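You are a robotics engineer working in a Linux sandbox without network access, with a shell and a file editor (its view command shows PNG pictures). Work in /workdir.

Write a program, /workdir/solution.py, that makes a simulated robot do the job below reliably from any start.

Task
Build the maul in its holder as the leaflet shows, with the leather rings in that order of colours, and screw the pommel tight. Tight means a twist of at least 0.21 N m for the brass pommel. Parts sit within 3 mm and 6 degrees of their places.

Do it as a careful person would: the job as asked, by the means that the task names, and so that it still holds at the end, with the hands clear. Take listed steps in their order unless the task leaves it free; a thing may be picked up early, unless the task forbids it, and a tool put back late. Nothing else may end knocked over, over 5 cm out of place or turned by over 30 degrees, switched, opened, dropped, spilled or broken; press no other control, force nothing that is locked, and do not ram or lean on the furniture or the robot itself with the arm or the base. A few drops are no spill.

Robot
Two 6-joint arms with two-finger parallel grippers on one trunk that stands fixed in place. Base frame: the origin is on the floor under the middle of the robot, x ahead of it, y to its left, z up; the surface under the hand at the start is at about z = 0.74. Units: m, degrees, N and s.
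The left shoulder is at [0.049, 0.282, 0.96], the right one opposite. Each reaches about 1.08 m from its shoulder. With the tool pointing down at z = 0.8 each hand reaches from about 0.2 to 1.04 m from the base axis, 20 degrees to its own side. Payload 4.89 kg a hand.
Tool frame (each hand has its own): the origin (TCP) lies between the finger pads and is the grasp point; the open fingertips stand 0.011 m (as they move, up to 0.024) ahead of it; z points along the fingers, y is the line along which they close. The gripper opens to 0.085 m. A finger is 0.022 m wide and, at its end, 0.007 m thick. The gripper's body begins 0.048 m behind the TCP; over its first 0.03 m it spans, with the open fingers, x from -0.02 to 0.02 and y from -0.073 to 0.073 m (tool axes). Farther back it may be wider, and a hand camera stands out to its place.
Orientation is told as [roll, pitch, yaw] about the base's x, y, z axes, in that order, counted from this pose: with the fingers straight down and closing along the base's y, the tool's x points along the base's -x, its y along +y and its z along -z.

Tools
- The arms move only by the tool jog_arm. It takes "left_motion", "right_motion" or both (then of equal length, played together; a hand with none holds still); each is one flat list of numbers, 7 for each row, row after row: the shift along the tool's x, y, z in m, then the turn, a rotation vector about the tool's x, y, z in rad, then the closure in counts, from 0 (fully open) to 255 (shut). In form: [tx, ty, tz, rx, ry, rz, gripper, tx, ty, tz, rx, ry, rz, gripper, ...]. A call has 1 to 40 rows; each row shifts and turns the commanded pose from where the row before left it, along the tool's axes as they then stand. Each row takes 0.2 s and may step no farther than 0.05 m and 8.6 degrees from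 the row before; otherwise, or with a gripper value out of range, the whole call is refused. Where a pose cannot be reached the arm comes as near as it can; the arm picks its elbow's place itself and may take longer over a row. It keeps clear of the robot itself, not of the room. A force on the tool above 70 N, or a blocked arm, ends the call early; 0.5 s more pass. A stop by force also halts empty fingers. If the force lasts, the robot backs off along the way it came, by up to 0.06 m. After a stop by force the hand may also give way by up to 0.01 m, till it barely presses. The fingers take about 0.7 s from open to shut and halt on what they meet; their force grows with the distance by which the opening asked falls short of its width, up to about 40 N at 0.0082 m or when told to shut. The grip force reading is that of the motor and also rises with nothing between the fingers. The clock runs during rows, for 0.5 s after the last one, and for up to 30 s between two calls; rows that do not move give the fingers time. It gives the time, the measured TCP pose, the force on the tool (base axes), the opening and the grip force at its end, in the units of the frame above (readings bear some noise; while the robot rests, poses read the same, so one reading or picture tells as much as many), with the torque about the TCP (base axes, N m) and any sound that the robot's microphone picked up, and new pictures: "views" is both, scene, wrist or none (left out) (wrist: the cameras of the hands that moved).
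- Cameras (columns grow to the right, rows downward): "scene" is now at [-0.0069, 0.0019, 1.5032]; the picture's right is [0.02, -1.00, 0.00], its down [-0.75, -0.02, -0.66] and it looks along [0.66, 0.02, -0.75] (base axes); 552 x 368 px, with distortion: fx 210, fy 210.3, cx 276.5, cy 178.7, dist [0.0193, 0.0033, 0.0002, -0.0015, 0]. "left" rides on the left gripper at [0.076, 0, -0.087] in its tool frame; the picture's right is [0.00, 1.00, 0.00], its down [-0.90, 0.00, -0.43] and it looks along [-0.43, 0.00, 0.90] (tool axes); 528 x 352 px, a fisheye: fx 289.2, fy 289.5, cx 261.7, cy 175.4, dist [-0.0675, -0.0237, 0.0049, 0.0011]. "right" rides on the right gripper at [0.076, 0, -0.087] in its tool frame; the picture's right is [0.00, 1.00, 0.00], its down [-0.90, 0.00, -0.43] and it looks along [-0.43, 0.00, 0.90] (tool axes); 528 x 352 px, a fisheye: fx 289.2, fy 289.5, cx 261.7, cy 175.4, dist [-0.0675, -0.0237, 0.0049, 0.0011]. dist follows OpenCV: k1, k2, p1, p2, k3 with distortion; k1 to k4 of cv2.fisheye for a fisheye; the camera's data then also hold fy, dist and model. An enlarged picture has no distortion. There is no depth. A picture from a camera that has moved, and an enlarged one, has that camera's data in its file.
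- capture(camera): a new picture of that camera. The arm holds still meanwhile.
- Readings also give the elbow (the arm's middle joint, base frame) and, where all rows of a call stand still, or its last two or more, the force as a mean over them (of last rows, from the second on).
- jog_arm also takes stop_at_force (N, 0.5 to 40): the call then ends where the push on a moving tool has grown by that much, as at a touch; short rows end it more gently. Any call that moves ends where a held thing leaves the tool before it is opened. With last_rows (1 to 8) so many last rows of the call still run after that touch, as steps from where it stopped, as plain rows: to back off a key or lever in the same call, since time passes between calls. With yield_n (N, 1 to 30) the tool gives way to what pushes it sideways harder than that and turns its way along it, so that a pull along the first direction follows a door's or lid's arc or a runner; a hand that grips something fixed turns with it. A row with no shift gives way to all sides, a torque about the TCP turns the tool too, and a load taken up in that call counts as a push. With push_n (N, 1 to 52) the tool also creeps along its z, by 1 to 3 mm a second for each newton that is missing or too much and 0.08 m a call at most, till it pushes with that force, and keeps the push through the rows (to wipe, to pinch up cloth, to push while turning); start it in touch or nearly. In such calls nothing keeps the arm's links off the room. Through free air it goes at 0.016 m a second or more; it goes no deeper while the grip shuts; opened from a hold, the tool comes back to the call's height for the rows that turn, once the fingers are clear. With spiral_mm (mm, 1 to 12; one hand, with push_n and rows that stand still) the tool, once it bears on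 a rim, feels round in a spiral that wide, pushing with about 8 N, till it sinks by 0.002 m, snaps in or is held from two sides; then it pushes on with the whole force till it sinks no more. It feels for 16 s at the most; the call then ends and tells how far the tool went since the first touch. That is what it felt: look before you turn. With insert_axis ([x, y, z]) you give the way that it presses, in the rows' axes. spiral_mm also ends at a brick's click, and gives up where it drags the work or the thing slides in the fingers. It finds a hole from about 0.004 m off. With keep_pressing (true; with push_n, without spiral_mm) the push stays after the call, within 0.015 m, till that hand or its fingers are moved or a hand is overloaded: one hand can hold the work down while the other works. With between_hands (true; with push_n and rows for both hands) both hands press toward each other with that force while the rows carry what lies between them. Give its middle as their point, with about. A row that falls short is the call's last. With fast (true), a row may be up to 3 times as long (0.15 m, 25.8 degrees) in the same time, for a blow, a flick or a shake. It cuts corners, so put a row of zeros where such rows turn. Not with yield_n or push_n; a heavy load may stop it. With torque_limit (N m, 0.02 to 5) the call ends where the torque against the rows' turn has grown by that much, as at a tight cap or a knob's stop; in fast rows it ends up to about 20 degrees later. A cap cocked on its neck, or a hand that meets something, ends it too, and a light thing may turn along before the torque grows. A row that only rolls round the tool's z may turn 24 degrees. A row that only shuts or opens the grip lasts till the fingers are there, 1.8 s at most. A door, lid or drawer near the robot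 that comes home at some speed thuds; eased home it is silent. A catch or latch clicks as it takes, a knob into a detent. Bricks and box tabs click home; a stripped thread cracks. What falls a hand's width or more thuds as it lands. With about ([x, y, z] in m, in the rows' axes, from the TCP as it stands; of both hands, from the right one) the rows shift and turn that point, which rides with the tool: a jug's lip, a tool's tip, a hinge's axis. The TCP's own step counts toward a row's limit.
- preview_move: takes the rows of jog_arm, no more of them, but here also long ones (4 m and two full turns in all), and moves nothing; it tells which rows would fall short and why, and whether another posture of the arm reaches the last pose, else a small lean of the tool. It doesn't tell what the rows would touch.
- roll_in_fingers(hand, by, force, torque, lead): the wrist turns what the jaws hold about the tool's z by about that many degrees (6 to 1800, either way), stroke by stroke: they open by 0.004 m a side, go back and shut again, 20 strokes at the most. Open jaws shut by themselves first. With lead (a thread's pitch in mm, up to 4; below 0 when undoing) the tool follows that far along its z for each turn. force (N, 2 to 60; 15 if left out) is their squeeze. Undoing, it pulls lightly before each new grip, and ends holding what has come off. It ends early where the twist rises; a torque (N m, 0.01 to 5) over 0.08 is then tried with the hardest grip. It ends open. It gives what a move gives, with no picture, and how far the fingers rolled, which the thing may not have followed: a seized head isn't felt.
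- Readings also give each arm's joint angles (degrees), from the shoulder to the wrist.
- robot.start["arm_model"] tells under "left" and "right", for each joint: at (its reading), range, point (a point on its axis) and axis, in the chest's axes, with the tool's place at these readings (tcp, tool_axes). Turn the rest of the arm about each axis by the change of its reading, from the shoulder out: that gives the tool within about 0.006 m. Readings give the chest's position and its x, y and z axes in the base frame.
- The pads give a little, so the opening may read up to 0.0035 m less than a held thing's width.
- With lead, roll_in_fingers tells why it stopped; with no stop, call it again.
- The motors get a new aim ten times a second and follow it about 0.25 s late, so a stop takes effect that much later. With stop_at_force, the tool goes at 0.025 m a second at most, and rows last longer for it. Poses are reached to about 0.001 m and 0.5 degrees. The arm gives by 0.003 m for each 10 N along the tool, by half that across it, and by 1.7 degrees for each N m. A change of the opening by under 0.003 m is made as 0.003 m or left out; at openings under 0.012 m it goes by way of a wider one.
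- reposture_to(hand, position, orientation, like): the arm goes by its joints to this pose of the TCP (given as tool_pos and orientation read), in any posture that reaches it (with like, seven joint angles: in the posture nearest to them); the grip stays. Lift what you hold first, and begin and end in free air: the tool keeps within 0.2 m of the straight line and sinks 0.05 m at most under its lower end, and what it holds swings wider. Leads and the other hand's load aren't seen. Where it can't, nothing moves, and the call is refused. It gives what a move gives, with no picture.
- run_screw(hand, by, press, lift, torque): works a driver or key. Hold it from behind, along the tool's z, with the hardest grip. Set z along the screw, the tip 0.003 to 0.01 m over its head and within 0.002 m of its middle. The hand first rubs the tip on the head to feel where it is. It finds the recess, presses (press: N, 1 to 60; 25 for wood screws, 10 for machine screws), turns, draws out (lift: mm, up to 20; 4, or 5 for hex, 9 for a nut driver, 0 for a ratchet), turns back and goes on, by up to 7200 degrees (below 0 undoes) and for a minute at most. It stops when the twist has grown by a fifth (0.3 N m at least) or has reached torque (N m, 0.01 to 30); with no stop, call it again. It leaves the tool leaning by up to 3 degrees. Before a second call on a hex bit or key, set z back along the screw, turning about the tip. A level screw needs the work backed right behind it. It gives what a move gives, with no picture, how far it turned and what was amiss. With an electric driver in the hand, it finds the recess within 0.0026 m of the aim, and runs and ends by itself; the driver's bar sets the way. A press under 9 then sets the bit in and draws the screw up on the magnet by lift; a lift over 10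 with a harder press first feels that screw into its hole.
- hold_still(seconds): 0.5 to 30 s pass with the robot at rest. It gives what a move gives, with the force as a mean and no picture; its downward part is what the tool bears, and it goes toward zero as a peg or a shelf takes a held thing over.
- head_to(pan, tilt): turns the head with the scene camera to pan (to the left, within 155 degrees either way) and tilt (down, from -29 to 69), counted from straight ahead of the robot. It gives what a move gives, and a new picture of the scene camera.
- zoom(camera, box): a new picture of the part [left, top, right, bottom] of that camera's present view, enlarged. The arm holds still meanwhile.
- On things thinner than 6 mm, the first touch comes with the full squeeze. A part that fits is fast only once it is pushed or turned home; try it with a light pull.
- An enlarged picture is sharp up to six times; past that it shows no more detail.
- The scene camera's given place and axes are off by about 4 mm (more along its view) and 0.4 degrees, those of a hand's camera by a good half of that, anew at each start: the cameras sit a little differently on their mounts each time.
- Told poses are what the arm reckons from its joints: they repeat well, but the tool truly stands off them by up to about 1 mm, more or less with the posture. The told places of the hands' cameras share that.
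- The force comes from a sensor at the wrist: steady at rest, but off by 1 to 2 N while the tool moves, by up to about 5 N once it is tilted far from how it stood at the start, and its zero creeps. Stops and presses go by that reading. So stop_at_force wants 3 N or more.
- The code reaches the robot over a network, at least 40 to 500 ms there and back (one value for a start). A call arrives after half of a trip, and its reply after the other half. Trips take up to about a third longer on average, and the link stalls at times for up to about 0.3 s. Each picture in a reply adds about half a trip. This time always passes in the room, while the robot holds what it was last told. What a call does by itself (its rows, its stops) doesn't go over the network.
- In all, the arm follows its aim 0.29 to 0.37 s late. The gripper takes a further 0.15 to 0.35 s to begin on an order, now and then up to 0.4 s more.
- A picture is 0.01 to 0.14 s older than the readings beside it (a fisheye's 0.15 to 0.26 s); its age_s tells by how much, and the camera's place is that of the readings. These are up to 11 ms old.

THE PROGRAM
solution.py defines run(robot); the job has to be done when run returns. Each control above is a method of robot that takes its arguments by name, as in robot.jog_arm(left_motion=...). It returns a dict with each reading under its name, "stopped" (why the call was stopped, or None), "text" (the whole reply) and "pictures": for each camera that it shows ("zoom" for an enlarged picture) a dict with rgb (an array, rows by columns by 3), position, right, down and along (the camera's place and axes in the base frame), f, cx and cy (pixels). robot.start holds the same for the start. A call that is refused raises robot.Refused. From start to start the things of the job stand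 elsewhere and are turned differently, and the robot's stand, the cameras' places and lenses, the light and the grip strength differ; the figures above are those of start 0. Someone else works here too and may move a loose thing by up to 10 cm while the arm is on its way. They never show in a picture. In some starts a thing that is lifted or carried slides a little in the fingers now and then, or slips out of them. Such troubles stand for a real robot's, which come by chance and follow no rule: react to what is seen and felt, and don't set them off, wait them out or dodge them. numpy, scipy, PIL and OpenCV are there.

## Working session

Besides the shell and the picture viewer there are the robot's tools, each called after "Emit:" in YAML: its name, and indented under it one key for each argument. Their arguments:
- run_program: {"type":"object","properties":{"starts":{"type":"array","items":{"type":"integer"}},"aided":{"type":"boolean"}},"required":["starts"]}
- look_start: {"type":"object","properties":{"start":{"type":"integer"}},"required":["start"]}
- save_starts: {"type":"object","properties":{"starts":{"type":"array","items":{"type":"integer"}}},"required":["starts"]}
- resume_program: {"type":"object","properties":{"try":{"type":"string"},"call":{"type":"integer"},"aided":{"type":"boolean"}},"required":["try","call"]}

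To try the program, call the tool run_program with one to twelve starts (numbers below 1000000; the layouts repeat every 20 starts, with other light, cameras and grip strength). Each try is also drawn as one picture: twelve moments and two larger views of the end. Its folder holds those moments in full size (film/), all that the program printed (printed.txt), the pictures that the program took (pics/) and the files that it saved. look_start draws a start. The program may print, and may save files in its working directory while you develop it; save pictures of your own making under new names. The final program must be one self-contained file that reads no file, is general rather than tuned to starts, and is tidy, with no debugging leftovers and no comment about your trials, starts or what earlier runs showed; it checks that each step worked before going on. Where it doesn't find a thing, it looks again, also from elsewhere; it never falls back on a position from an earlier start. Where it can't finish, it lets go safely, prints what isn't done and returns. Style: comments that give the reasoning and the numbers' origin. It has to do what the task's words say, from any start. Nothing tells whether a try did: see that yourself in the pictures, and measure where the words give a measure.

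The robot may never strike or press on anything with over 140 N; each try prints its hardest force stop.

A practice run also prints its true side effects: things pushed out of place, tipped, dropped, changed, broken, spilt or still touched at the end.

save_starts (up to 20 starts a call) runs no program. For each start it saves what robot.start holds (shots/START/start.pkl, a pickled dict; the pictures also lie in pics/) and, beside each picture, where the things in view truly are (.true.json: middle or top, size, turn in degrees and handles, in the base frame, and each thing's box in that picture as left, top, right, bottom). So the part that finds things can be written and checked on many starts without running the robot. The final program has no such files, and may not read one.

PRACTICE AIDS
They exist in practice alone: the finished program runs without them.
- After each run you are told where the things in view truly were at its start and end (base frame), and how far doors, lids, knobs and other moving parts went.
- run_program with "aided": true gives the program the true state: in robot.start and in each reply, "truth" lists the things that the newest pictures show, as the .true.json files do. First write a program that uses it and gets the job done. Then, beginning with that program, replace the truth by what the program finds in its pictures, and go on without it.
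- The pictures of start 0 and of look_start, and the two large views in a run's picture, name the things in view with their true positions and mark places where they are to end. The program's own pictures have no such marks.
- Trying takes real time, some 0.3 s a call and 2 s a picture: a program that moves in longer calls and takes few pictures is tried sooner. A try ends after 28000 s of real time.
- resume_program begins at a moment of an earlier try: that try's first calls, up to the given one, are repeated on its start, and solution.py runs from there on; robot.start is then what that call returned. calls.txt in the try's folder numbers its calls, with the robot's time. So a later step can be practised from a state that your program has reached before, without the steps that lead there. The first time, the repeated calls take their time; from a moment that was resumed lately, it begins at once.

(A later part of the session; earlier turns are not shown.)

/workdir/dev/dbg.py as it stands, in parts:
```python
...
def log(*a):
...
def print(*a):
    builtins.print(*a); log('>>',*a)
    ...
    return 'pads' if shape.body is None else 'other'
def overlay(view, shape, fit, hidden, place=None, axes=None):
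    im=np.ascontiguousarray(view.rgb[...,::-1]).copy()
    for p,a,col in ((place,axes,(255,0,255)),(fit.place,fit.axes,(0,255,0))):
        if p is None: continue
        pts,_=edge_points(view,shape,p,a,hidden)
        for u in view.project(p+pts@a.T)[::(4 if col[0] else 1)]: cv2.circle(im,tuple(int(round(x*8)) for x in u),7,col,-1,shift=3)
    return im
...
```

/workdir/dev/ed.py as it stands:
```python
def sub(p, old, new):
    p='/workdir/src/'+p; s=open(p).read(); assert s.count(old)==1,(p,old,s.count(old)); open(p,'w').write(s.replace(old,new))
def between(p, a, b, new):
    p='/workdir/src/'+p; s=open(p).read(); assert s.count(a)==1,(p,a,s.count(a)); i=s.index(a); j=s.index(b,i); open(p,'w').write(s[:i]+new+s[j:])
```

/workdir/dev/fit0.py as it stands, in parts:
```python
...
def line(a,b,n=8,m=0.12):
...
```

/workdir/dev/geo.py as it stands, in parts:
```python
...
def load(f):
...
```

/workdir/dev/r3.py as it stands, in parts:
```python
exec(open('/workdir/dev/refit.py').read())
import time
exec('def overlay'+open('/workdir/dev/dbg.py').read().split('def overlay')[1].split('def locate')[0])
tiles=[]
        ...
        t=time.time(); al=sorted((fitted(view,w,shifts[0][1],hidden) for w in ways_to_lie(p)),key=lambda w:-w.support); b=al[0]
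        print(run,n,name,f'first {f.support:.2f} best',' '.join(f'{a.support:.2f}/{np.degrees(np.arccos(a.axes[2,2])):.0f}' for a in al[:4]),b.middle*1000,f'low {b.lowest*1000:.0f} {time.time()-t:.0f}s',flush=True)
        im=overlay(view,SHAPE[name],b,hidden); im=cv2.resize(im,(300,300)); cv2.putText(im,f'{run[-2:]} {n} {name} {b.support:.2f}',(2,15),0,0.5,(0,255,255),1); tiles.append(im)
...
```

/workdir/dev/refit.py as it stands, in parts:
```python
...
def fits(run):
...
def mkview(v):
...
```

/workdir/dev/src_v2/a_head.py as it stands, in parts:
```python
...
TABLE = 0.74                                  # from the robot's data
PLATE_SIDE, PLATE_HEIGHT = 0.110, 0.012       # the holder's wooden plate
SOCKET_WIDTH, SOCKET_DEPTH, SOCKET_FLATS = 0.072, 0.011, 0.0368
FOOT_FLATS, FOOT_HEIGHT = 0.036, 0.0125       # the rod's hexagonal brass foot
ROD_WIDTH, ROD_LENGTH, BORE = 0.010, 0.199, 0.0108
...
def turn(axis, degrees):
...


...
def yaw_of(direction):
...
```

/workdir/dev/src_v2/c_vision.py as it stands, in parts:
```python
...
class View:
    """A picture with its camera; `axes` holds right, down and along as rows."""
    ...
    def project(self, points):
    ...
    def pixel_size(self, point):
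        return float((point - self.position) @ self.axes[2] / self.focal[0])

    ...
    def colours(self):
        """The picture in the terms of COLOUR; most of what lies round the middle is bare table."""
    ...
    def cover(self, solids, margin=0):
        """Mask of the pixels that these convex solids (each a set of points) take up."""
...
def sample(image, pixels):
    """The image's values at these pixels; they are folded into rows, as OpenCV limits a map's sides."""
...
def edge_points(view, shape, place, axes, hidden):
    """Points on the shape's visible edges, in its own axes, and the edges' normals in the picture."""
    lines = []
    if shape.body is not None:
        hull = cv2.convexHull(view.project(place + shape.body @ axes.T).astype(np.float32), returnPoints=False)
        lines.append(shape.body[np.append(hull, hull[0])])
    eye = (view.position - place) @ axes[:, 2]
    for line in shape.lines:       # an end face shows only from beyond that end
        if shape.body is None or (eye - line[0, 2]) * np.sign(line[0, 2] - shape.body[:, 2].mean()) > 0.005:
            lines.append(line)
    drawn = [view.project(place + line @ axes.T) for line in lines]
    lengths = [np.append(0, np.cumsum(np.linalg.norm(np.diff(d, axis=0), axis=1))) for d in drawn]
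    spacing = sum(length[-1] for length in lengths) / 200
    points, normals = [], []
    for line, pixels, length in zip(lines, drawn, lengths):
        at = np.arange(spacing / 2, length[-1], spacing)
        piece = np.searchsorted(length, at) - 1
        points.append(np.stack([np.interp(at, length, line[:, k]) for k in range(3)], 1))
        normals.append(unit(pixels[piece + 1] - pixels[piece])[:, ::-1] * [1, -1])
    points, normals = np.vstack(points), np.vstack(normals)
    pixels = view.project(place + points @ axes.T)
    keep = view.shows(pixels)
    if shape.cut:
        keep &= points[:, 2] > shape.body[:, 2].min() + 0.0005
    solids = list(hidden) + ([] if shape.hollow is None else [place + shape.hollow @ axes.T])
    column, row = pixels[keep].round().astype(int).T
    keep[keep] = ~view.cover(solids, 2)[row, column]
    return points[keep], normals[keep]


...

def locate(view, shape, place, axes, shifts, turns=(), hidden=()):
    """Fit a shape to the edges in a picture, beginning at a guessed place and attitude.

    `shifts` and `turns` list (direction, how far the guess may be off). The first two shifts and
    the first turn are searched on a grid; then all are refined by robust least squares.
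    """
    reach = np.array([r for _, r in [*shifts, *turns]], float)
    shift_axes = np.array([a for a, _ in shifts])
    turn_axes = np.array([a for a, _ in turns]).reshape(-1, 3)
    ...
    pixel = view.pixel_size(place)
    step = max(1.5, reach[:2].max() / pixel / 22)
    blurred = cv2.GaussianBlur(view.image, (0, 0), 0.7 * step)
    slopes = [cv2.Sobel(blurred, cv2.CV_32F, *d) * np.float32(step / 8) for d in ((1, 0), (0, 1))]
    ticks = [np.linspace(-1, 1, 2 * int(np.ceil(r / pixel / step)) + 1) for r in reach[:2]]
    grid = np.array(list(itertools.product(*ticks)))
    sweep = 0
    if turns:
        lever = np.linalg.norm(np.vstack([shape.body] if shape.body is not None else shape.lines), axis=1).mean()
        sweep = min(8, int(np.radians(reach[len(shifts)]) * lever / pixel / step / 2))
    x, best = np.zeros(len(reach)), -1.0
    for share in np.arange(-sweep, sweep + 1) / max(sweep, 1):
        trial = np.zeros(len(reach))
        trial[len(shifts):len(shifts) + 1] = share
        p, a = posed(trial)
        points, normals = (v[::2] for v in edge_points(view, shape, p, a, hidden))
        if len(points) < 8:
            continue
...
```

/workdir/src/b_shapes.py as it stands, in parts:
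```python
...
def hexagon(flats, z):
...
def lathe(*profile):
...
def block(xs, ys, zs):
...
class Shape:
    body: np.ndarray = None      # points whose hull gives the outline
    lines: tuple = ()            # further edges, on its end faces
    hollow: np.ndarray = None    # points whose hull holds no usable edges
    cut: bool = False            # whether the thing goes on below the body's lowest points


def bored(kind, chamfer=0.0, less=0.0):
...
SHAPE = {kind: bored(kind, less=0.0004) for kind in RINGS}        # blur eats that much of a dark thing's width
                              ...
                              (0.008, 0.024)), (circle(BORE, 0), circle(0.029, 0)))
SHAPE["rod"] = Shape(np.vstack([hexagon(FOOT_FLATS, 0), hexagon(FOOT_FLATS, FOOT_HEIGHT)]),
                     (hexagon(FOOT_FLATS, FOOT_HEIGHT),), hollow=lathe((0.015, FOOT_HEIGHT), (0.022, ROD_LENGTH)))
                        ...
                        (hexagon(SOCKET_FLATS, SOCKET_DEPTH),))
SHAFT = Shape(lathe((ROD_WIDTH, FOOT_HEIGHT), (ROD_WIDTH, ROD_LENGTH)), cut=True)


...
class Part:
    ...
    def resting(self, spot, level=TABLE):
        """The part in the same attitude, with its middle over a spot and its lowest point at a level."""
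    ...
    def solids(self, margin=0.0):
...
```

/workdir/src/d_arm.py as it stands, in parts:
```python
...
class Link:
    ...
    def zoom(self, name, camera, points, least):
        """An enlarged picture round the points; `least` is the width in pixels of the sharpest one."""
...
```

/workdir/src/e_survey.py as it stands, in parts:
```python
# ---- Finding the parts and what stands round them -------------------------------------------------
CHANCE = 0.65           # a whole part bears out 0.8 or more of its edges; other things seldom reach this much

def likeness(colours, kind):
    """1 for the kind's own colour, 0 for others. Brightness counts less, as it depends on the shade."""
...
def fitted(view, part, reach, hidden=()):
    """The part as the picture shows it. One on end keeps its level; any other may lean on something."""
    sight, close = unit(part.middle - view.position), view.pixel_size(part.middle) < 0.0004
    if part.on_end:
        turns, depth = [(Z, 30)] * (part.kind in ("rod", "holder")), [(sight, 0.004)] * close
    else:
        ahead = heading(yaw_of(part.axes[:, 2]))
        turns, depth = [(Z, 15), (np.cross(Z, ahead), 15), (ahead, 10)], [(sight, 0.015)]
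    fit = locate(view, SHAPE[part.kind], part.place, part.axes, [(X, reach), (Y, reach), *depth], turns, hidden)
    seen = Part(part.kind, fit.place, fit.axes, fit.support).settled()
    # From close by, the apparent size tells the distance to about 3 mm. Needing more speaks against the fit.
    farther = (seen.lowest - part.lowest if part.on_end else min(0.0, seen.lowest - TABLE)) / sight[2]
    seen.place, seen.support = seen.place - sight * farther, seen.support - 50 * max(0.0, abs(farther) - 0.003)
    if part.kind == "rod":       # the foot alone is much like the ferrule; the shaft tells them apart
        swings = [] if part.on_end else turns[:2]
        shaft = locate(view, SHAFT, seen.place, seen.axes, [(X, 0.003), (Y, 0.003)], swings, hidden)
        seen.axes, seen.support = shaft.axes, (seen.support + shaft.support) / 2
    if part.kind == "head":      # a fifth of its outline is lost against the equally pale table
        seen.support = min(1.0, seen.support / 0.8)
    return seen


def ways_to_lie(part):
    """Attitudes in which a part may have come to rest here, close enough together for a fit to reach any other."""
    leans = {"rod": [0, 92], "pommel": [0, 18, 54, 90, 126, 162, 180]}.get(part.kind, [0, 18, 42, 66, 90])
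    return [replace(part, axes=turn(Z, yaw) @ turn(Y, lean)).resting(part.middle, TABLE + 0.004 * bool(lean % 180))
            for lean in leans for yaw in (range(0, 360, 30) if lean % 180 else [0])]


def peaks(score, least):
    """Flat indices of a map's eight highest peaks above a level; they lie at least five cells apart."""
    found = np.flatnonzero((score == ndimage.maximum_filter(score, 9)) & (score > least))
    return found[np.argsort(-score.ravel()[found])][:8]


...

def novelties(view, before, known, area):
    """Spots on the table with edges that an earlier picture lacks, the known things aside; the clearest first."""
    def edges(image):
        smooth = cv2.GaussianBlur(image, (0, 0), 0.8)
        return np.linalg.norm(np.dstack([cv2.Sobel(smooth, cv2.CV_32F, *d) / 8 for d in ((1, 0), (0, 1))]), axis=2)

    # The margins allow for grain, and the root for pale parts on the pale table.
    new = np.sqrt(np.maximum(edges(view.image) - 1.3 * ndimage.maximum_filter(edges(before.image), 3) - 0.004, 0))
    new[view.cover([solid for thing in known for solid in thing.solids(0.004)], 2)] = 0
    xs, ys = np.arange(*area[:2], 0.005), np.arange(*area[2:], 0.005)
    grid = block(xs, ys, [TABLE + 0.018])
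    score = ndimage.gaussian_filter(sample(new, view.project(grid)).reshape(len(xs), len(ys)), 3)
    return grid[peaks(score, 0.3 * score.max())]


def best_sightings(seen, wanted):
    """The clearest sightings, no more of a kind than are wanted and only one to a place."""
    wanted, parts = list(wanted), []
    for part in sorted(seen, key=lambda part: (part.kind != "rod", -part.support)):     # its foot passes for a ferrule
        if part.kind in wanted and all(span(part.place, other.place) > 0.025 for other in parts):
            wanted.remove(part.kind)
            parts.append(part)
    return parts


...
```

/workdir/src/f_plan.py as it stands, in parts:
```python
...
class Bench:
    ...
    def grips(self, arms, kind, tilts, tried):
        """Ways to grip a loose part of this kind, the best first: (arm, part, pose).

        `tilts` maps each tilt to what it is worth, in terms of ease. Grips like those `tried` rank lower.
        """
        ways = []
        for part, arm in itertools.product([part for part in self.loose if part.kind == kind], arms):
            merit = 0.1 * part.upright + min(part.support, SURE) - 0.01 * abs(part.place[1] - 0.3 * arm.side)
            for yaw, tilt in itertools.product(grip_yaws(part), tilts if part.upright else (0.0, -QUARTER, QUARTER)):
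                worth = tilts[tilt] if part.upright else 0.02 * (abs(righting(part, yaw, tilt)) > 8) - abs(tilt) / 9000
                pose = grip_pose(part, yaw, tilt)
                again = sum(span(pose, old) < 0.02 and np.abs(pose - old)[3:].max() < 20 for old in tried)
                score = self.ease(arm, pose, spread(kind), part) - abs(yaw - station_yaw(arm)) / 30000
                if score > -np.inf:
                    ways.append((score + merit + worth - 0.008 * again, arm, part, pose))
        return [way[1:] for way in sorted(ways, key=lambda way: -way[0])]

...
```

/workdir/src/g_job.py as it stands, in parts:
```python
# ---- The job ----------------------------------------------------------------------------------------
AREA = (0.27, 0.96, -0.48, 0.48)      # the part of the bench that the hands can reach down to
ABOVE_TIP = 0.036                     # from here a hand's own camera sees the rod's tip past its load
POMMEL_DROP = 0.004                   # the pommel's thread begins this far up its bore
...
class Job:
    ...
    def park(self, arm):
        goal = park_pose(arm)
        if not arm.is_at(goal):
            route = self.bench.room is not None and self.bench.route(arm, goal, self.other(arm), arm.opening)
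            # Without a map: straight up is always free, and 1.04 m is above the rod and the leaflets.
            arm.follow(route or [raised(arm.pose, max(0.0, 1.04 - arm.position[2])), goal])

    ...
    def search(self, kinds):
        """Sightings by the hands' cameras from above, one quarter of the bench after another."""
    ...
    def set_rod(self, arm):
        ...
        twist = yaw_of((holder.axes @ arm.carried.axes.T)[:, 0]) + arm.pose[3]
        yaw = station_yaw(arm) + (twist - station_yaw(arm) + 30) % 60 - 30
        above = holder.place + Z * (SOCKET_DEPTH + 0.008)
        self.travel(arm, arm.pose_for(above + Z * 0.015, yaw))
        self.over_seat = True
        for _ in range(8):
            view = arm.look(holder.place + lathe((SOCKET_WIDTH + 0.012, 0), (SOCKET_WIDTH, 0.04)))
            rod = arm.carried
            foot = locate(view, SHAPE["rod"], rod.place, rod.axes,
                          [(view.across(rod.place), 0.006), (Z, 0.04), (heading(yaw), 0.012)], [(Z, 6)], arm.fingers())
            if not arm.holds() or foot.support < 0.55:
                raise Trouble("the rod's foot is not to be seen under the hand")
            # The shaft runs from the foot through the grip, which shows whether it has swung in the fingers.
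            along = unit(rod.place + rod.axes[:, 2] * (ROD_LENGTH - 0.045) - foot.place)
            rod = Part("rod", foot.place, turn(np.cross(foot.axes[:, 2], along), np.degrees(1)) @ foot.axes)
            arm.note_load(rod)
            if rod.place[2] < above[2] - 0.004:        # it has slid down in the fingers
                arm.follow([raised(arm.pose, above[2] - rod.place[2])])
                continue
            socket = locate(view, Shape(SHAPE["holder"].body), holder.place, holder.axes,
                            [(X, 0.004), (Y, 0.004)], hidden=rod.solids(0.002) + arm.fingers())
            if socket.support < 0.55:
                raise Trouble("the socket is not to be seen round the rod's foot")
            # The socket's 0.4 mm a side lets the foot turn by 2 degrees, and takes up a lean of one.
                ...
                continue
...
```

View /workdir/pics/v.png

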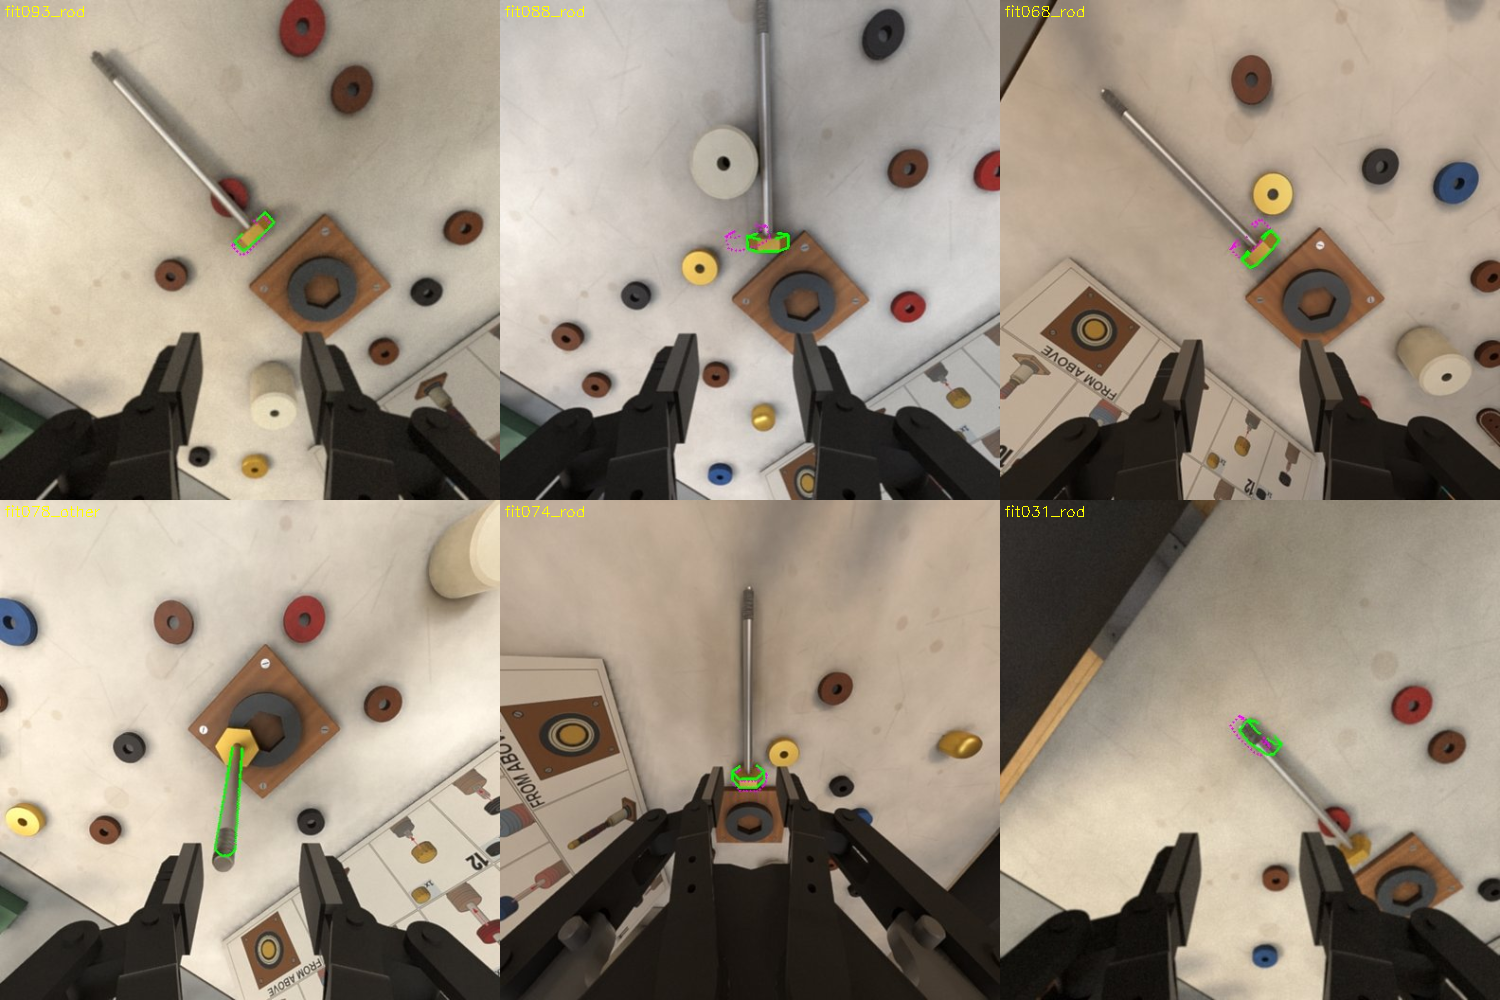

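```bash
cd /workdir && cp -r src dev/src_v3 && python3 - <<'E'
import sys; sys.path.insert(0,'dev')
from ed import *
sub('b_shapes.py','''    cut: bool = False            # whether the thing goes on below the body's lowest points
''','''    cut: bool = False            # whether the thing goes on below the body's lowest points
    stem: "Shape" = None         # a second body that stands on the first
''')
between('b_shapes.py','SHAPE["rod"] = Shape(','SHAPE["holder"]','''FOOT = Shape(np.vstack([hexagon(FOOT_FLATS, 0), hexagon(FOOT_FLATS, FOOT_HEIGHT)]),
             (hexagon(FOOT_FLATS, FOOT_HEIGHT),), hollow=lathe((0.015, FOOT_HEIGHT), (0.022, ROD_LENGTH)))
SHAPE["rod"] = replace(FOOT, stem=Shape(lathe((ROD_WIDTH, FOOT_HEIGHT), (ROD_WIDTH, ROD_LENGTH)), cut=True))
''')
sub('b_shapes.py','''SHAFT = Shape(lathe((ROD_WIDTH, FOOT_HEIGHT), (ROD_WIDTH, ROD_LENGTH)), cut=True)
''','')
sub('c_vision.py','''    return points[keep], normals[keep]
''','''    if shape.stem:
        more_points, more_normals = edge_points(view, shape.stem, place, axes, hidden)
        return np.vstack([points[keep], more_points]), np.vstack([normals[keep], more_normals])
    return points[keep], normals[keep]
''')
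sub('c_vision.py','''        lever = np.linalg.norm(np.vstack([shape.body] if shape.body is not None else shape.lines), axis=1).mean()
''','''        outline = np.vstack(shape.lines) if shape.body is None else (shape.stem or shape).body
        lever = np.linalg.norm(outline, axis=1).mean()
''')
sub('c_vision.py','''        return float((point - self.position) @ self.axes[2] / self.focal[0])''','''        return float(max((point - self.position) @ self.axes[2], 0.01) / self.focal[0])''')
between('e_survey.py','    if part.kind == "rod":       # the foot alone','    if part.kind == "head":      # a fifth','')
sub('g_job.py','foot = locate(view, SHAPE["rod"], rod.place','foot = locate(view, FOOT, rod.place')
between('e_survey.py','''    return [replace(part, axes=turn(Z, yaw) @ turn(Y, lean))''','def peaks','''    ways = []
    for lean in leans:        # on end it may also stand on the holder's plate or socket
        spots = itertools.product(range(0, 360, 30), [0.004]) if lean % 180 else itertools.product([0], LEVELS)
        ways += [replace(part, axes=turn(Z, yaw) @ turn(Y, lean)).resting(part.middle, TABLE + up) for yaw, up in spots]
    return ways


''')
sub('e_survey.py','''CHANCE = 0.65 ''','''LEVELS = (0.0, PLATE_HEIGHT, PLATE_HEIGHT + SOCKET_DEPTH)
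CHANCE = 0.65 ''')
E
cat > dev/r4.py <<'E'
exec(open('/workdir/dev/refit.py').read())
import time
exec('def overlay'+open('/workdir/dev/dbg.py').read().split('def overlay')[1].split('def locate')[0])
tiles=[]
for run,lim in (('028_start3',140),('028_start6',175),('028_start9',130),('028_start10',110)):
  last=None
  for n,name,v,sh,place,axes,shifts,turns,hidden,fit in fits(run):
    if n>lim: break
    if name=='rod' and shifts[0][0][0]==1 and shifts[0][1]>0.01:
        key=(name,tuple(np.round(v['position'],4)))
        if key==last: continue
        last=key
        view=mkview(v); p=Part(name,place,axes); reach=shifts[0][1]; reach=0.03 if reach>0.015 else reach
        f=fitted(view,p,reach,hidden); t=time.time(); b=f; al=[]
        if f.support<0.8 or reach>0.015:
            al=sorted((fitted(view,w,reach,hidden) for w in ways_to_lie(p)),key=lambda w:-w.support); b=al[0] if al[0].support>f.support else f
        print(run[4:],n,f'first {f.support:.2f} best',' '.join(f'{a.support:.2f}/{np.degrees(np.arccos(a.axes[2,2])):.0f}' for a in al[:3]),(b.place+b.axes[:,2]*0.0995)*1000,f'lean {np.degrees(np.arccos(b.axes[2,2])):.0f} yaw {yaw_of(b.axes[:,2]):.0f} {time.time()-t:.0f}s',flush=True)
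        im=overlay(view,SHAPE[name],b,hidden); im=cv2.resize(im,(250,250)); cv2.putText(im,f'{run[-2:]} {n} {b.support:.2f}',(2,15),0,0.5,(0,255,255),1); tiles.append(im)
while len(tiles)%7: tiles.append(tiles[0]*0)
cv2.imwrite('/workdir/pics/v.png',np.vstack([np.hstack(tiles[i:i+7]) for i in range(0,len(tiles),7)]))
E
timeout 570 python3 dev/r4.py
```

```text
start3 17 first 0.99 best  [ 354.65 -226.04  839.5 ] lean 0 yaw 0 0s
start3 19 first 0.99 best  [ 354.38 -226.2   839.5 ] lean 0 yaw 0 0s
start3 21 first 0.41 best 0.57/87 0.55/91 0.54/91 [414.03  28.7  765.61] lean 87 yaw -1 10s
start3 49 first 0.37 best 0.45/89 0.40/83 0.37/89 [452.32  27.61 777.42] lean 89 yaw -3 11s
start3 77 first 0.33 best 0.50/90 0.44/99 0.42/94 [610.34 -16.09 762.28] lean 90 yaw -23 11s
start3 105 first 0.20 best 0.50/99 0.40/89 0.38/88 [542.71  18.03 798.32] lean 99 yaw 179 10s
start3 133 first 0.30 best 0.35/0 0.33/90 0.32/95 [718.79  30.74 851.5 ] lean 0 yaw 0 10s
start6 14 first 0.99 best  [709.63 -39.76 839.5 ] lean 0 yaw 0 0s
start6 16 first 0.98 best  [709.56 -40.11 839.5 ] lean 0 yaw 0 0s
start6 18 first 0.53 best 0.53/0 0.51/0 0.48/0 [425.29 144.09 839.5 ] lean 0 yaw 0 10s
start6 46 first 0.46 best 0.42/0 0.41/0 0.39/91 [496.17 -19.23 839.5 ] lean 0 yaw 0 10s
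start6 74 first 0.40 best 0.40/0 0.37/89 0.37/0 [492.78  69.93 839.5 ] lean 0 yaw 0 10s
start6 102 first -0.03 best 0.86/95 0.83/95 0.50/82 [457.59 115.83 754.07] lean 95 yaw 136 2s
start6 130 first 0.37 best 0.65/90 0.57/90 0.48/93 [592.18 -14.18 761.36] lean 90 yaw -44 3s
start6 132 first 0.84 best  [457.51 116.15 755.89] lean 96 yaw 136 0s
start6 134 first 0.47 best 0.66/90 0.65/90 0.50/91 [592.36 -13.86 761.25] lean 90 yaw -44 3s
start6 136 first 0.73 best 0.76/95 0.76/95 0.59/83 [457.53 115.65 754.22] lean 95 yaw 136 2s
start6 164 first 0.46 best 0.68/90 0.67/90 0.54/94 [591.83 -13.83 760.67] lean 90 yaw -44 3s
start6 166 first -19.59 best 0.69/92 0.57/96 0.53/92 [551.91 130.99 762.62] lean 92 yaw 76 3s
start6 168 first 0.78 best 0.79/96 0.77/95 0.56/84 [457.5  115.98 754.91] lean 96 yaw 136 2s
start6 170 first 0.59 best 0.68/96 0.58/96 0.34/78 [456.28 118.53 767.57] lean 96 yaw 137 2s
start6 172 first 0.34 best 0.44/84 0.43/94 0.42/85 [366.6   58.77 778.33] lean 84 yaw -132 10s
start9 14 first 0.98 best  [ 632.79 -146.16  839.5 ] lean 0 yaw 0 0s
start9 16 first 0.98 best  [ 633.33 -145.54  839.5 ] lean 0 yaw 0 0s
start9 18 first 0.25 best 0.54/85 0.37/82 0.36/79 [ 601.52 -146.57  770.04] lean 85 yaw 90 10s
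start9 46 first 0.33 best 0.84/103 0.56/92 0.42/96 [ 601.24 -139.44  776.23] lean 103 yaw -89 11s
start9 74 first 0.53 best 0.69/91 0.67/94 0.61/92 [ 604.77 -157.46  768.49] lean 91 yaw -90 1s
start9 102 first 0.65 best 0.68/90 0.66/95 0.44/91 [679.07 -32.36 761.15] lean 90 yaw 14 1s
start9 104 first 0.73 best 0.71/91 0.55/93 0.49/94 [ 663.04 -218.99  766.05] lean 92 yaw -90 2s
start9 106 first 0.50 best 0.63/91 0.61/94 0.58/90 [ 580.08 -106.51  767.52] lean 91 yaw 168 1s
start9 108 first -0.59 best 0.65/90 0.62/83 0.58/82 [ 707.04 -257.97  761.58] lean 90 yaw -56 2s
start10 17 first 0.91 best  [ 697.65 -114.06  839.5 ] lean 0 yaw 0 0s
start10 19 first 0.97 best  [ 697.41 -114.01  839.5 ] lean 0 yaw 0 0s
start10 21 first 0.38 best 0.42/0 0.38/nan 0.37/97 [650.45 100.1  851.5 ] lean 0 yaw 0 11s
start10 49 first 0.34 best 0.40/93 0.35/90 0.34/0 [885.07  83.62 766.66] lean 93 yaw -8 11s
start10 77 first 0.63 best 0.88/nan 0.81/0 0.63/0 [589.85  52.77 862.5 ] lean nan yaw 0 11s
start10 105 first 0.18 best 0.45/102 0.33/92 0.32/95 [541.75  69.63 796.73] lean 102 yaw 179 11s/workdir/dev/r4.py:17: RuntimeWarning: invalid value encountered in arccos
  print(run[4:],n,f'first {f.support:.2f} best',' '.join(f'{a.support:.2f}/{np.degrees(np.arccos(a.axes[2,2])):.0f}' for a in al[:3]),(b.place+b.axes[:,2]*0.0995)*1000,f'lean {np.degrees(np.arccos(b.axes[2,2])):.0f} yaw {yaw_of(b.axes[:,2]):.0f} {time.time()-t:.0f}s',flush=True)
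```

View /workdir/pics/v.png

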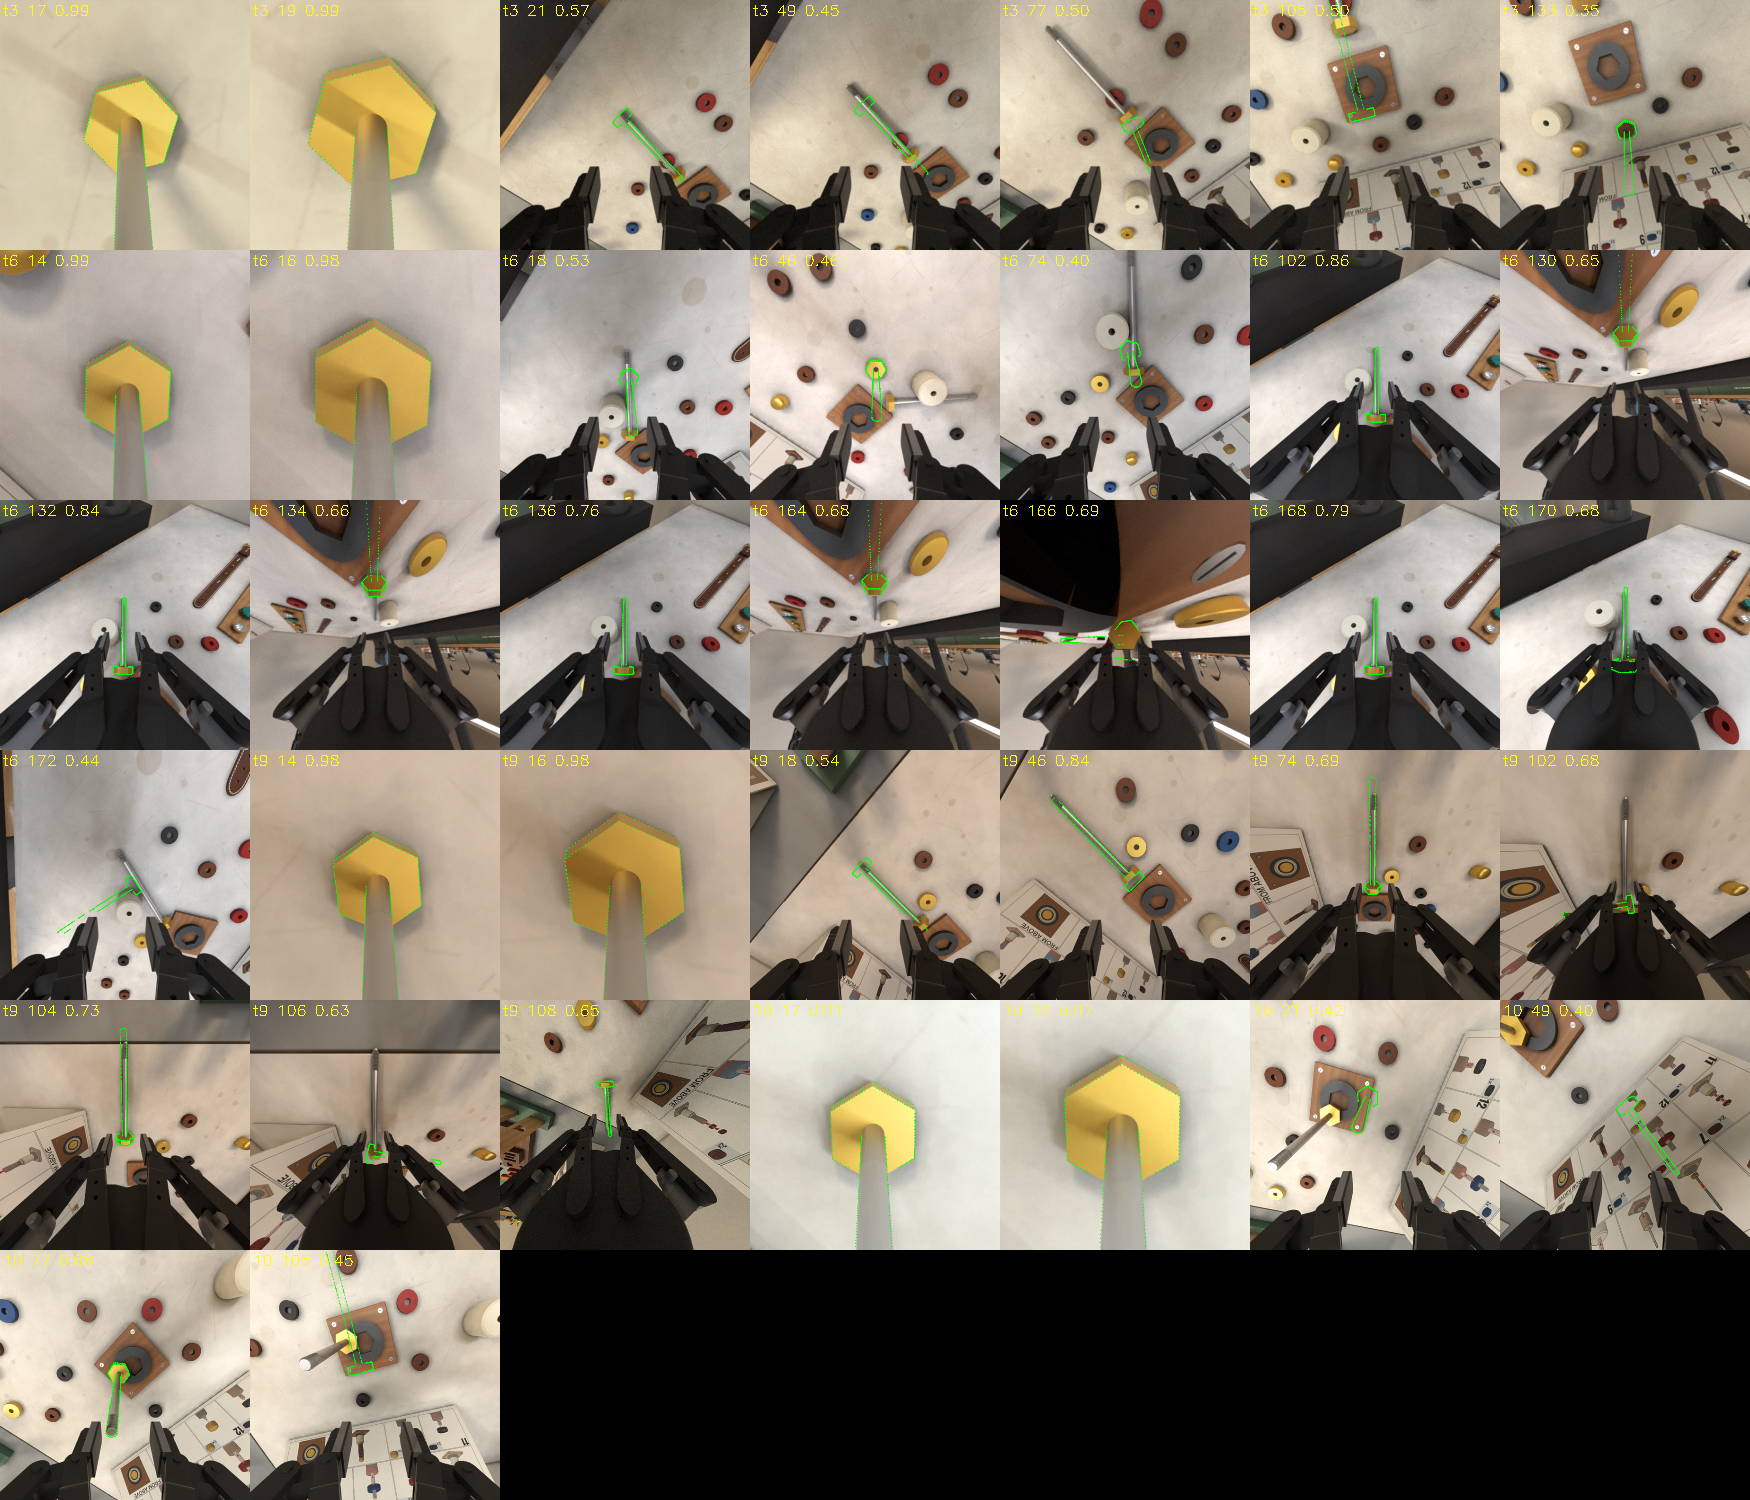

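```bash
cd /workdir && cat > dev/r5.py <<'E'
exec(open('/workdir/dev/refit.py').read())
exec('def overlay'+open('/workdir/dev/dbg.py').read().split('def overlay')[1].split('def locate')[0])
T={'028_start3':([0.412,0.029,0.754],177,92,(77,49)),'028_start6':([0.456,0.113,0.752],136,94,(74,18)),'028_start9':([0.602,-0.147,0.752],-90,94,(46,74))}
tiles=[]
for run,(c,yaw,lean,ns) in T.items():
  for n,name,v,sh,place,axes,shifts,turns,hidden,fit in fits(run):
    if n>max(ns): break
    if n in ns:
        view=mkview(v); A=turn(Z,yaw)@turn(Y,lean); p=np.array(c)-A[:,2]*0.0995
        f=locate(view,SHAPE['rod'],p,A,[(X,0.006),(Y,0.006),(Z,0.003)],[(Z,3)],hidden)
        s=locate(view,SHAPE['rod'].stem,f.place,f.axes,[(X,0.002),(Y,0.002)],[(Z,1)],hidden)
        g=fitted(view,Part('rod',p,A),0.03,hidden)
        print(run,n,f'{f.support:.2f} shaft {s.support:.2f} free {g.support:.2f}',(f.place-p)*1000,(g.place-p)*1000,view.pixel_size(p))
        im=overlay(view,SHAPE['rod'],f,hidden); px=view.project(f.place+np.outer([0,0.199],f.axes[:,2])); m=px.mean(0); 
        tiles.append(cv2.resize(cv2.getRectSubPix(im,(300,300),tuple(map(float,np.clip(m,150,np.array(im.shape[1::-1])-150)))),(540,540)))
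cv2.imwrite('/workdir/pics/v.png',np.vstack([np.hstack(tiles[i:i+3]) for i in range(0,len(tiles),3)]))
E
python3 dev/r5.py
```

```text
028_start3 49 0.70 shaft 0.63 free 0.35 [ 2.02 -0.52 -4.39] [-2.08  1.45  3.82] 0.0010456047556481212
028_start3 77 0.69 shaft 0.63 free 0.81 [ 0.3  -1.35 -4.82] [-1.06  0.76  8.78] 0.0009334373314861522
028_start6 18 0.82 shaft 0.76 free 0.43 [0.21 3.17 1.52] [-0.02  4.    2.71] 0.0011505923162442424
028_start6 74 0.73 shaft 0.67 free 0.25 [  3.48   0.67 -11.  ] [0.53 2.65 2.72] 0.0009578296659118432
028_start9 46 0.72 shaft 0.90 free 0.54 [ 4.8   0.39 -4.74] [ 1.56 -3.14 14.18] 0.0009545844350703521
028_start9 74 0.80 shaft 0.89 free 0.69 [ 0.94  1.73 -3.21] [ 0.83 -2.51  2.54] 0.0012387309039229722
```

View /workdir/pics/v.png

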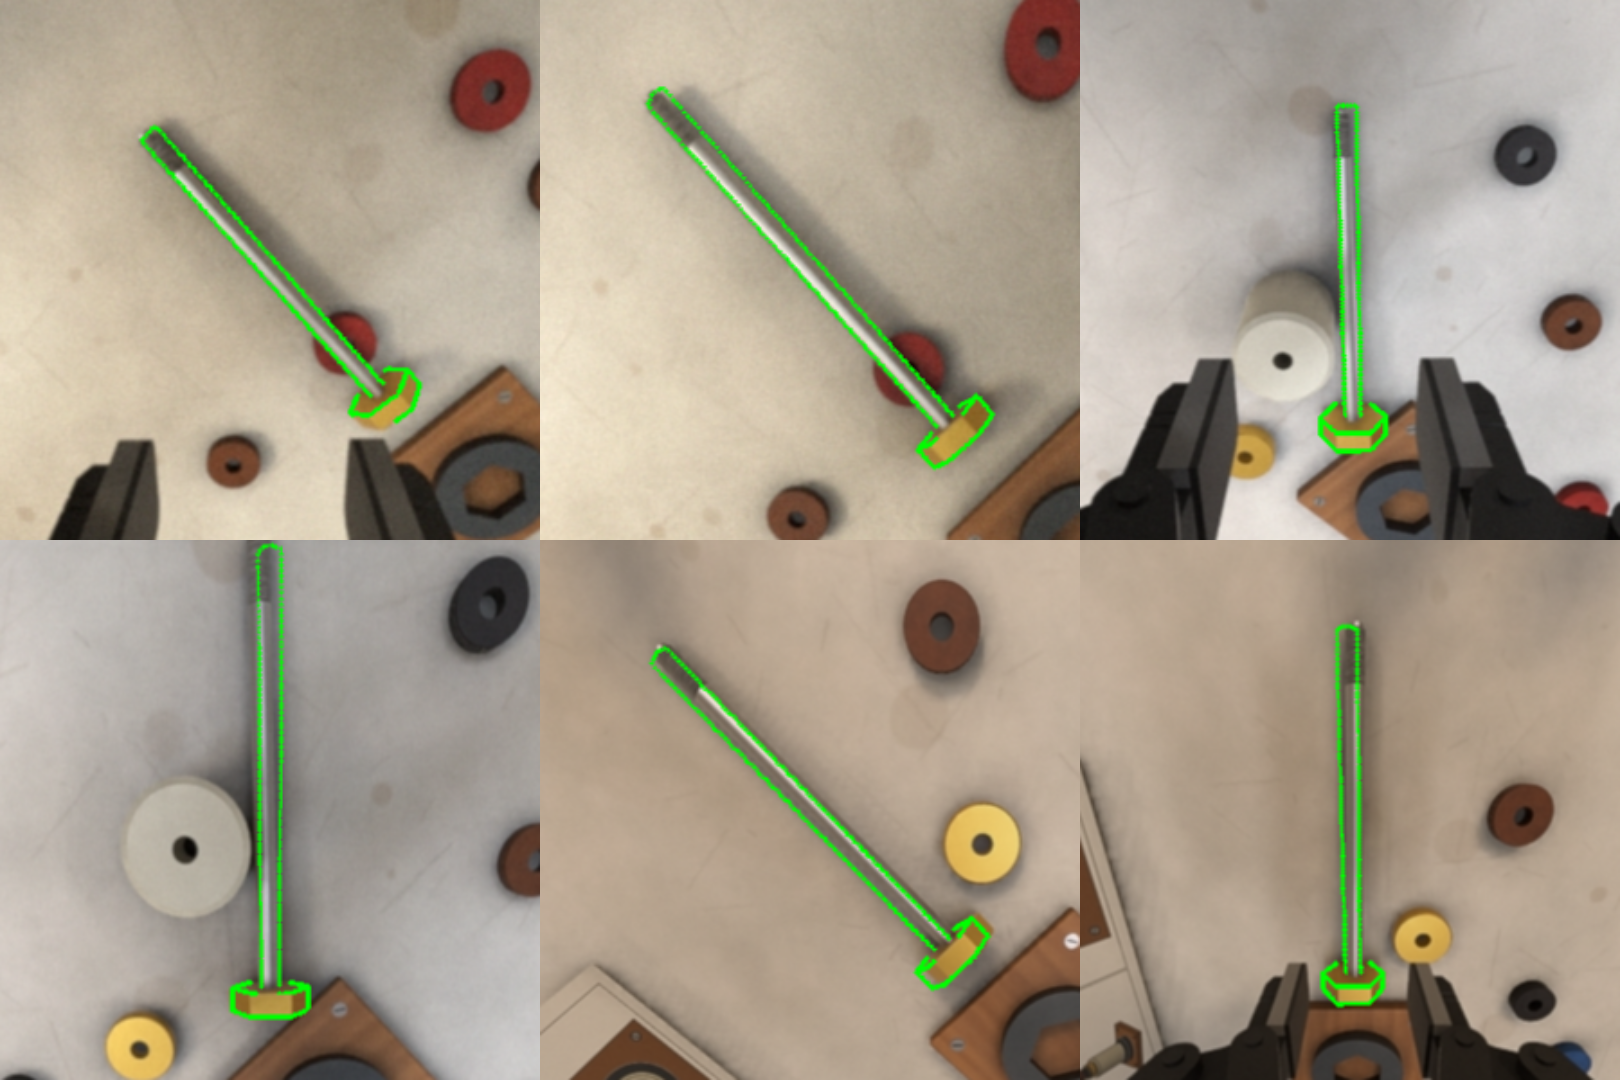

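```bash
cd /workdir && python3 - <<'E'
import sys; sys.path.insert(0,'dev')
from ed import *
between('e_survey.py','def novelties(','def best_sightings','''def new_edges(view, before, known):
    """How strongly each pixel shows an edge that an earlier picture lacks, the known things aside."""
    def edges(image):
        smooth = cv2.GaussianBlur(image, (0, 0), 0.8)
        return np.linalg.norm(np.dstack([cv2.Sobel(smooth, cv2.CV_32F, *d) / 8 for d in ((1, 0), (0, 1))]), axis=2)

    # The margins allow for grain, and the root for pale parts on the pale table.
    new = np.sqrt(np.maximum(edges(view.image) - 1.3 * ndimage.maximum_filter(edges(before.image), 3) - 0.004, 0))
    new[view.cover([solid for thing in known for solid in thing.solids(0.004)], 2)] = 0
    return new


def spots(view, image, width):
    """Places, at the height of a lying part's middle, where an image has bright patches of about this width."""
    xs, ys = np.arange(*AREA[:2], 0.003), np.arange(*AREA[2:], 0.003)
    grid = block(xs, ys, [TABLE + 0.018])
    score = ndimage.gaussian_filter(sample(image, view.project(grid)).reshape(len(xs), len(ys)), width / 0.006)
    return grid[peaks(score, 0.3 * score.max())]


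def fallen_rod(view, new):
    """The rod on its side, in a list, if new edges run on from a patch of brass for the length of its shaft."""
    band = cv2.GaussianBlur(new, (0, 0), 0.003 / view.pixel_size(np.array([0.6, 0, TABLE])))
    brass = likeness(view.colours(), "rod") * (ndimage.maximum_filter(band, 9) > 0.1)
    attitudes = [turn(Z, yaw) @ turn(Y, 94) for yaw in range(360)]        # on its foot and its tip
    rods = [Part("rod", foot - axes[:, 2] * FOOT_HEIGHT / 2, axes) for foot in spots(view, brass, 0.012)
            for axes in attitudes]

    def evidence(rod):
        shaft = rod.place + np.outer(np.linspace(0.03, 0.19, 33), rod.axes[:, 2])
        return np.sort(sample(band, view.project(shaft)))[5:20].mean()    # the fainter half, less what may be hidden

    return [rod for rod in sorted(rods, key=evidence)[-1:] if evidence(rod) > 0.05]


''')
sub('e_survey.py','''LEVELS = (''','''AREA = (0.27, 0.96, -0.48, 0.48)      # x from, to, y from, to: the part of the bench that the hands can reach
LEVELS = (''')
sub('g_job.py','''AREA = (0.27, 0.96, -0.48, 0.48)      # the part of the bench that the hands can reach down to
''','')
E
cat > dev/r6.py <<'E'
exec(open('/workdir/dev/refit.py').read())
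import json,re
def wides(run):
    out=[]
    for f in sorted(glob.glob(f'/workdir/runs/{run}/pics/*zoom.json')):
        j=json.load(open(f))
        if j['position'][2]>1.4:
            j['rgb']=cv2.imread(f[:-5]+'.png')[...,::-1].copy(); v=View(j)
            if v.pixel_size(np.array([0.6,0,TABLE]))>0.002: out.append((f[-13:-10],v))
    return out
tiles=[]
for run in sys.argv[1:]:
    W=wides(run); T=[l for l in open(f'/workdir/runs/{run}/log.txt') if 'TRUTH' in l]
    for (n,v),t in list(zip(W,T))[1:8]:
        new=new_edges(v,W[0][1],[]); r=fallen_rod(v,new)
        band=cv2.GaussianBlur(new,(0,0),0.003/v.pixel_size(np.array([0.6,0,TABLE])))
        m=re.search(r'core rod (\[.*?\]).*?tilt (\S+) yaw (\S+)',t)
        ev=[np.sort(sample(band,v.project(x.place+np.outer(np.linspace(0.03,0.19,33),x.axes[:,2]))))[5:20].mean() for x in r]
        print(run,n,[(((x.place+x.axes[:,2]*0.0995)*1000).round(),round(yaw_of(x.axes[:,2]))) for x in r],np.round(ev,3).tolist(),m and m.groups())
        if n==W[1][0]:
            im=np.ascontiguousarray(v.rgb[...,::-1]).copy(); im[...,2]=np.maximum(im[...,2],np.clip(new*900,0,255))
            for x in r:
                p=v.project(x.place+np.outer([0,0.199],x.axes[:,2])).round().astype(int); cv2.line(im,tuple(map(int,p[0])),tuple(map(int,p[1])),(0,255,0))
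            tiles.append(cv2.resize(im[90:330,120:440],(640,480)))
while len(tiles)%2: tiles.append(tiles[0]*0)
cv2.imwrite('/workdir/pics/v.png',np.vstack([np.hstack(tiles[i:i+2]) for i in range(0,len(tiles),2)]))
E
python3 dev/r6.py 028_start3 028_start6 028_start9 028_start10
```

```text
028_start3 041 [(array([411.,  30., 751.]), 176)] [0.12800000607967377] ('[0.412, 0.029, 0.754]', '92', '-93.0')
028_start3 077 [(array([411.,  30., 751.]), 176)] [0.1289999932050705] ('[0.412, 0.029, 0.754]', '92', '-93.0')
028_start3 111 [(array([411.,  30., 751.]), 176)] [0.1289999932050705] ('[0.412, 0.029, 0.754]', '92', '-93.0')
028_start3 144 [(array([411.,  30., 751.]), 176)] [0.13099999725818634] ('[0.412, 0.029, 0.754]', '92', '-93.0')
028_start6 039 [(array([463., 108., 751.]), 137)] [0.18799999356269836] ('[0.456, 0.113, 0.752]', '94', '54.0')
028_start6 113 [(array([462., 107., 751.]), 138)] [0.21400000154972076] ('[0.456, 0.113, 0.752]', '94', '54.0')
028_start6 175 [(array([462., 107., 751.]), 138)] [0.2070000022649765] ('[0.456, 0.113, 0.752]', '94', '54.0')
028_start6 239 [(array([463., 108., 751.]), 140)] [0.18199999630451202] ('[0.456, 0.113, 0.752]', '94', '54.0')
028_start6 295 [(array([463., 108., 751.]), 137)] [0.19599999487400055] ('[0.456, 0.113, 0.752]', '94', '54.0')
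028_start6 366 [(array([469., 162., 751.]), 149)] [0.31299999356269836] ('[0.462, 0.167, 0.752]', '94', '67.0')
028_start6 396 [(array([284., 226., 751.]), 148)] [0.3779999911785126] ('[0.279, 0.23, 0.752]', '94', '67.0')
028_start9 037 [(array([ 603., -153.,  751.]), -90)] [0.27399998903274536] ('[0.602, -0.147, 0.752]', '94', '-7.0')
028_start9 145 [(array([923., 136., 751.]), 10)] [0.12600000202655792] None
028_start9 241 [(array([ 951., -138.,  751.]), -15)] [0.25699999928474426] None
028_start9 341 [(array([ 951., -138.,  751.]), -15)] [0.25699999928474426] None
028_start9 353 [(array([970., 135., 751.]), 11)] [0.14399999380111694] None
028_start10 040 [(array([689.,  75., 751.]), 9)] [0.08299999684095383] ('[0.59, 0.053, 0.863]', '0', '100.0')
028_start10 076 [(array([689.,  75., 751.]), 9)] [0.0860000029206276] ('[0.59, 0.053, 0.863]', '0', '100.0')
028_start10 112 [(array([689.,  75., 751.]), 9)] [0.08399999886751175] ('[0.59, 0.053, 0.863]', '0', '100.0')
028_start10 123 [(array([689.,  75., 751.]), 9)] [0.08500000089406967] ('[0.59, 0.053, 0.863]', '0', '100.0')
028_start10 159 [(array([689.,  75., 751.]), 9)] [0.08500000089406967] ('[0.59, 0.053, 0.863]', '0', '100.0')
028_start10 195 [(array([692.,  75., 751.]), 9)] [0.08699999749660492] ('[0.59, 0.053, 0.863]', '0', '100.0')
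028_start10 228 [(array([689.,  75., 751.]), 9)] [0.08399999886751175] ('[0.59, 0.053, 0.863]', '0', '100.0')
```

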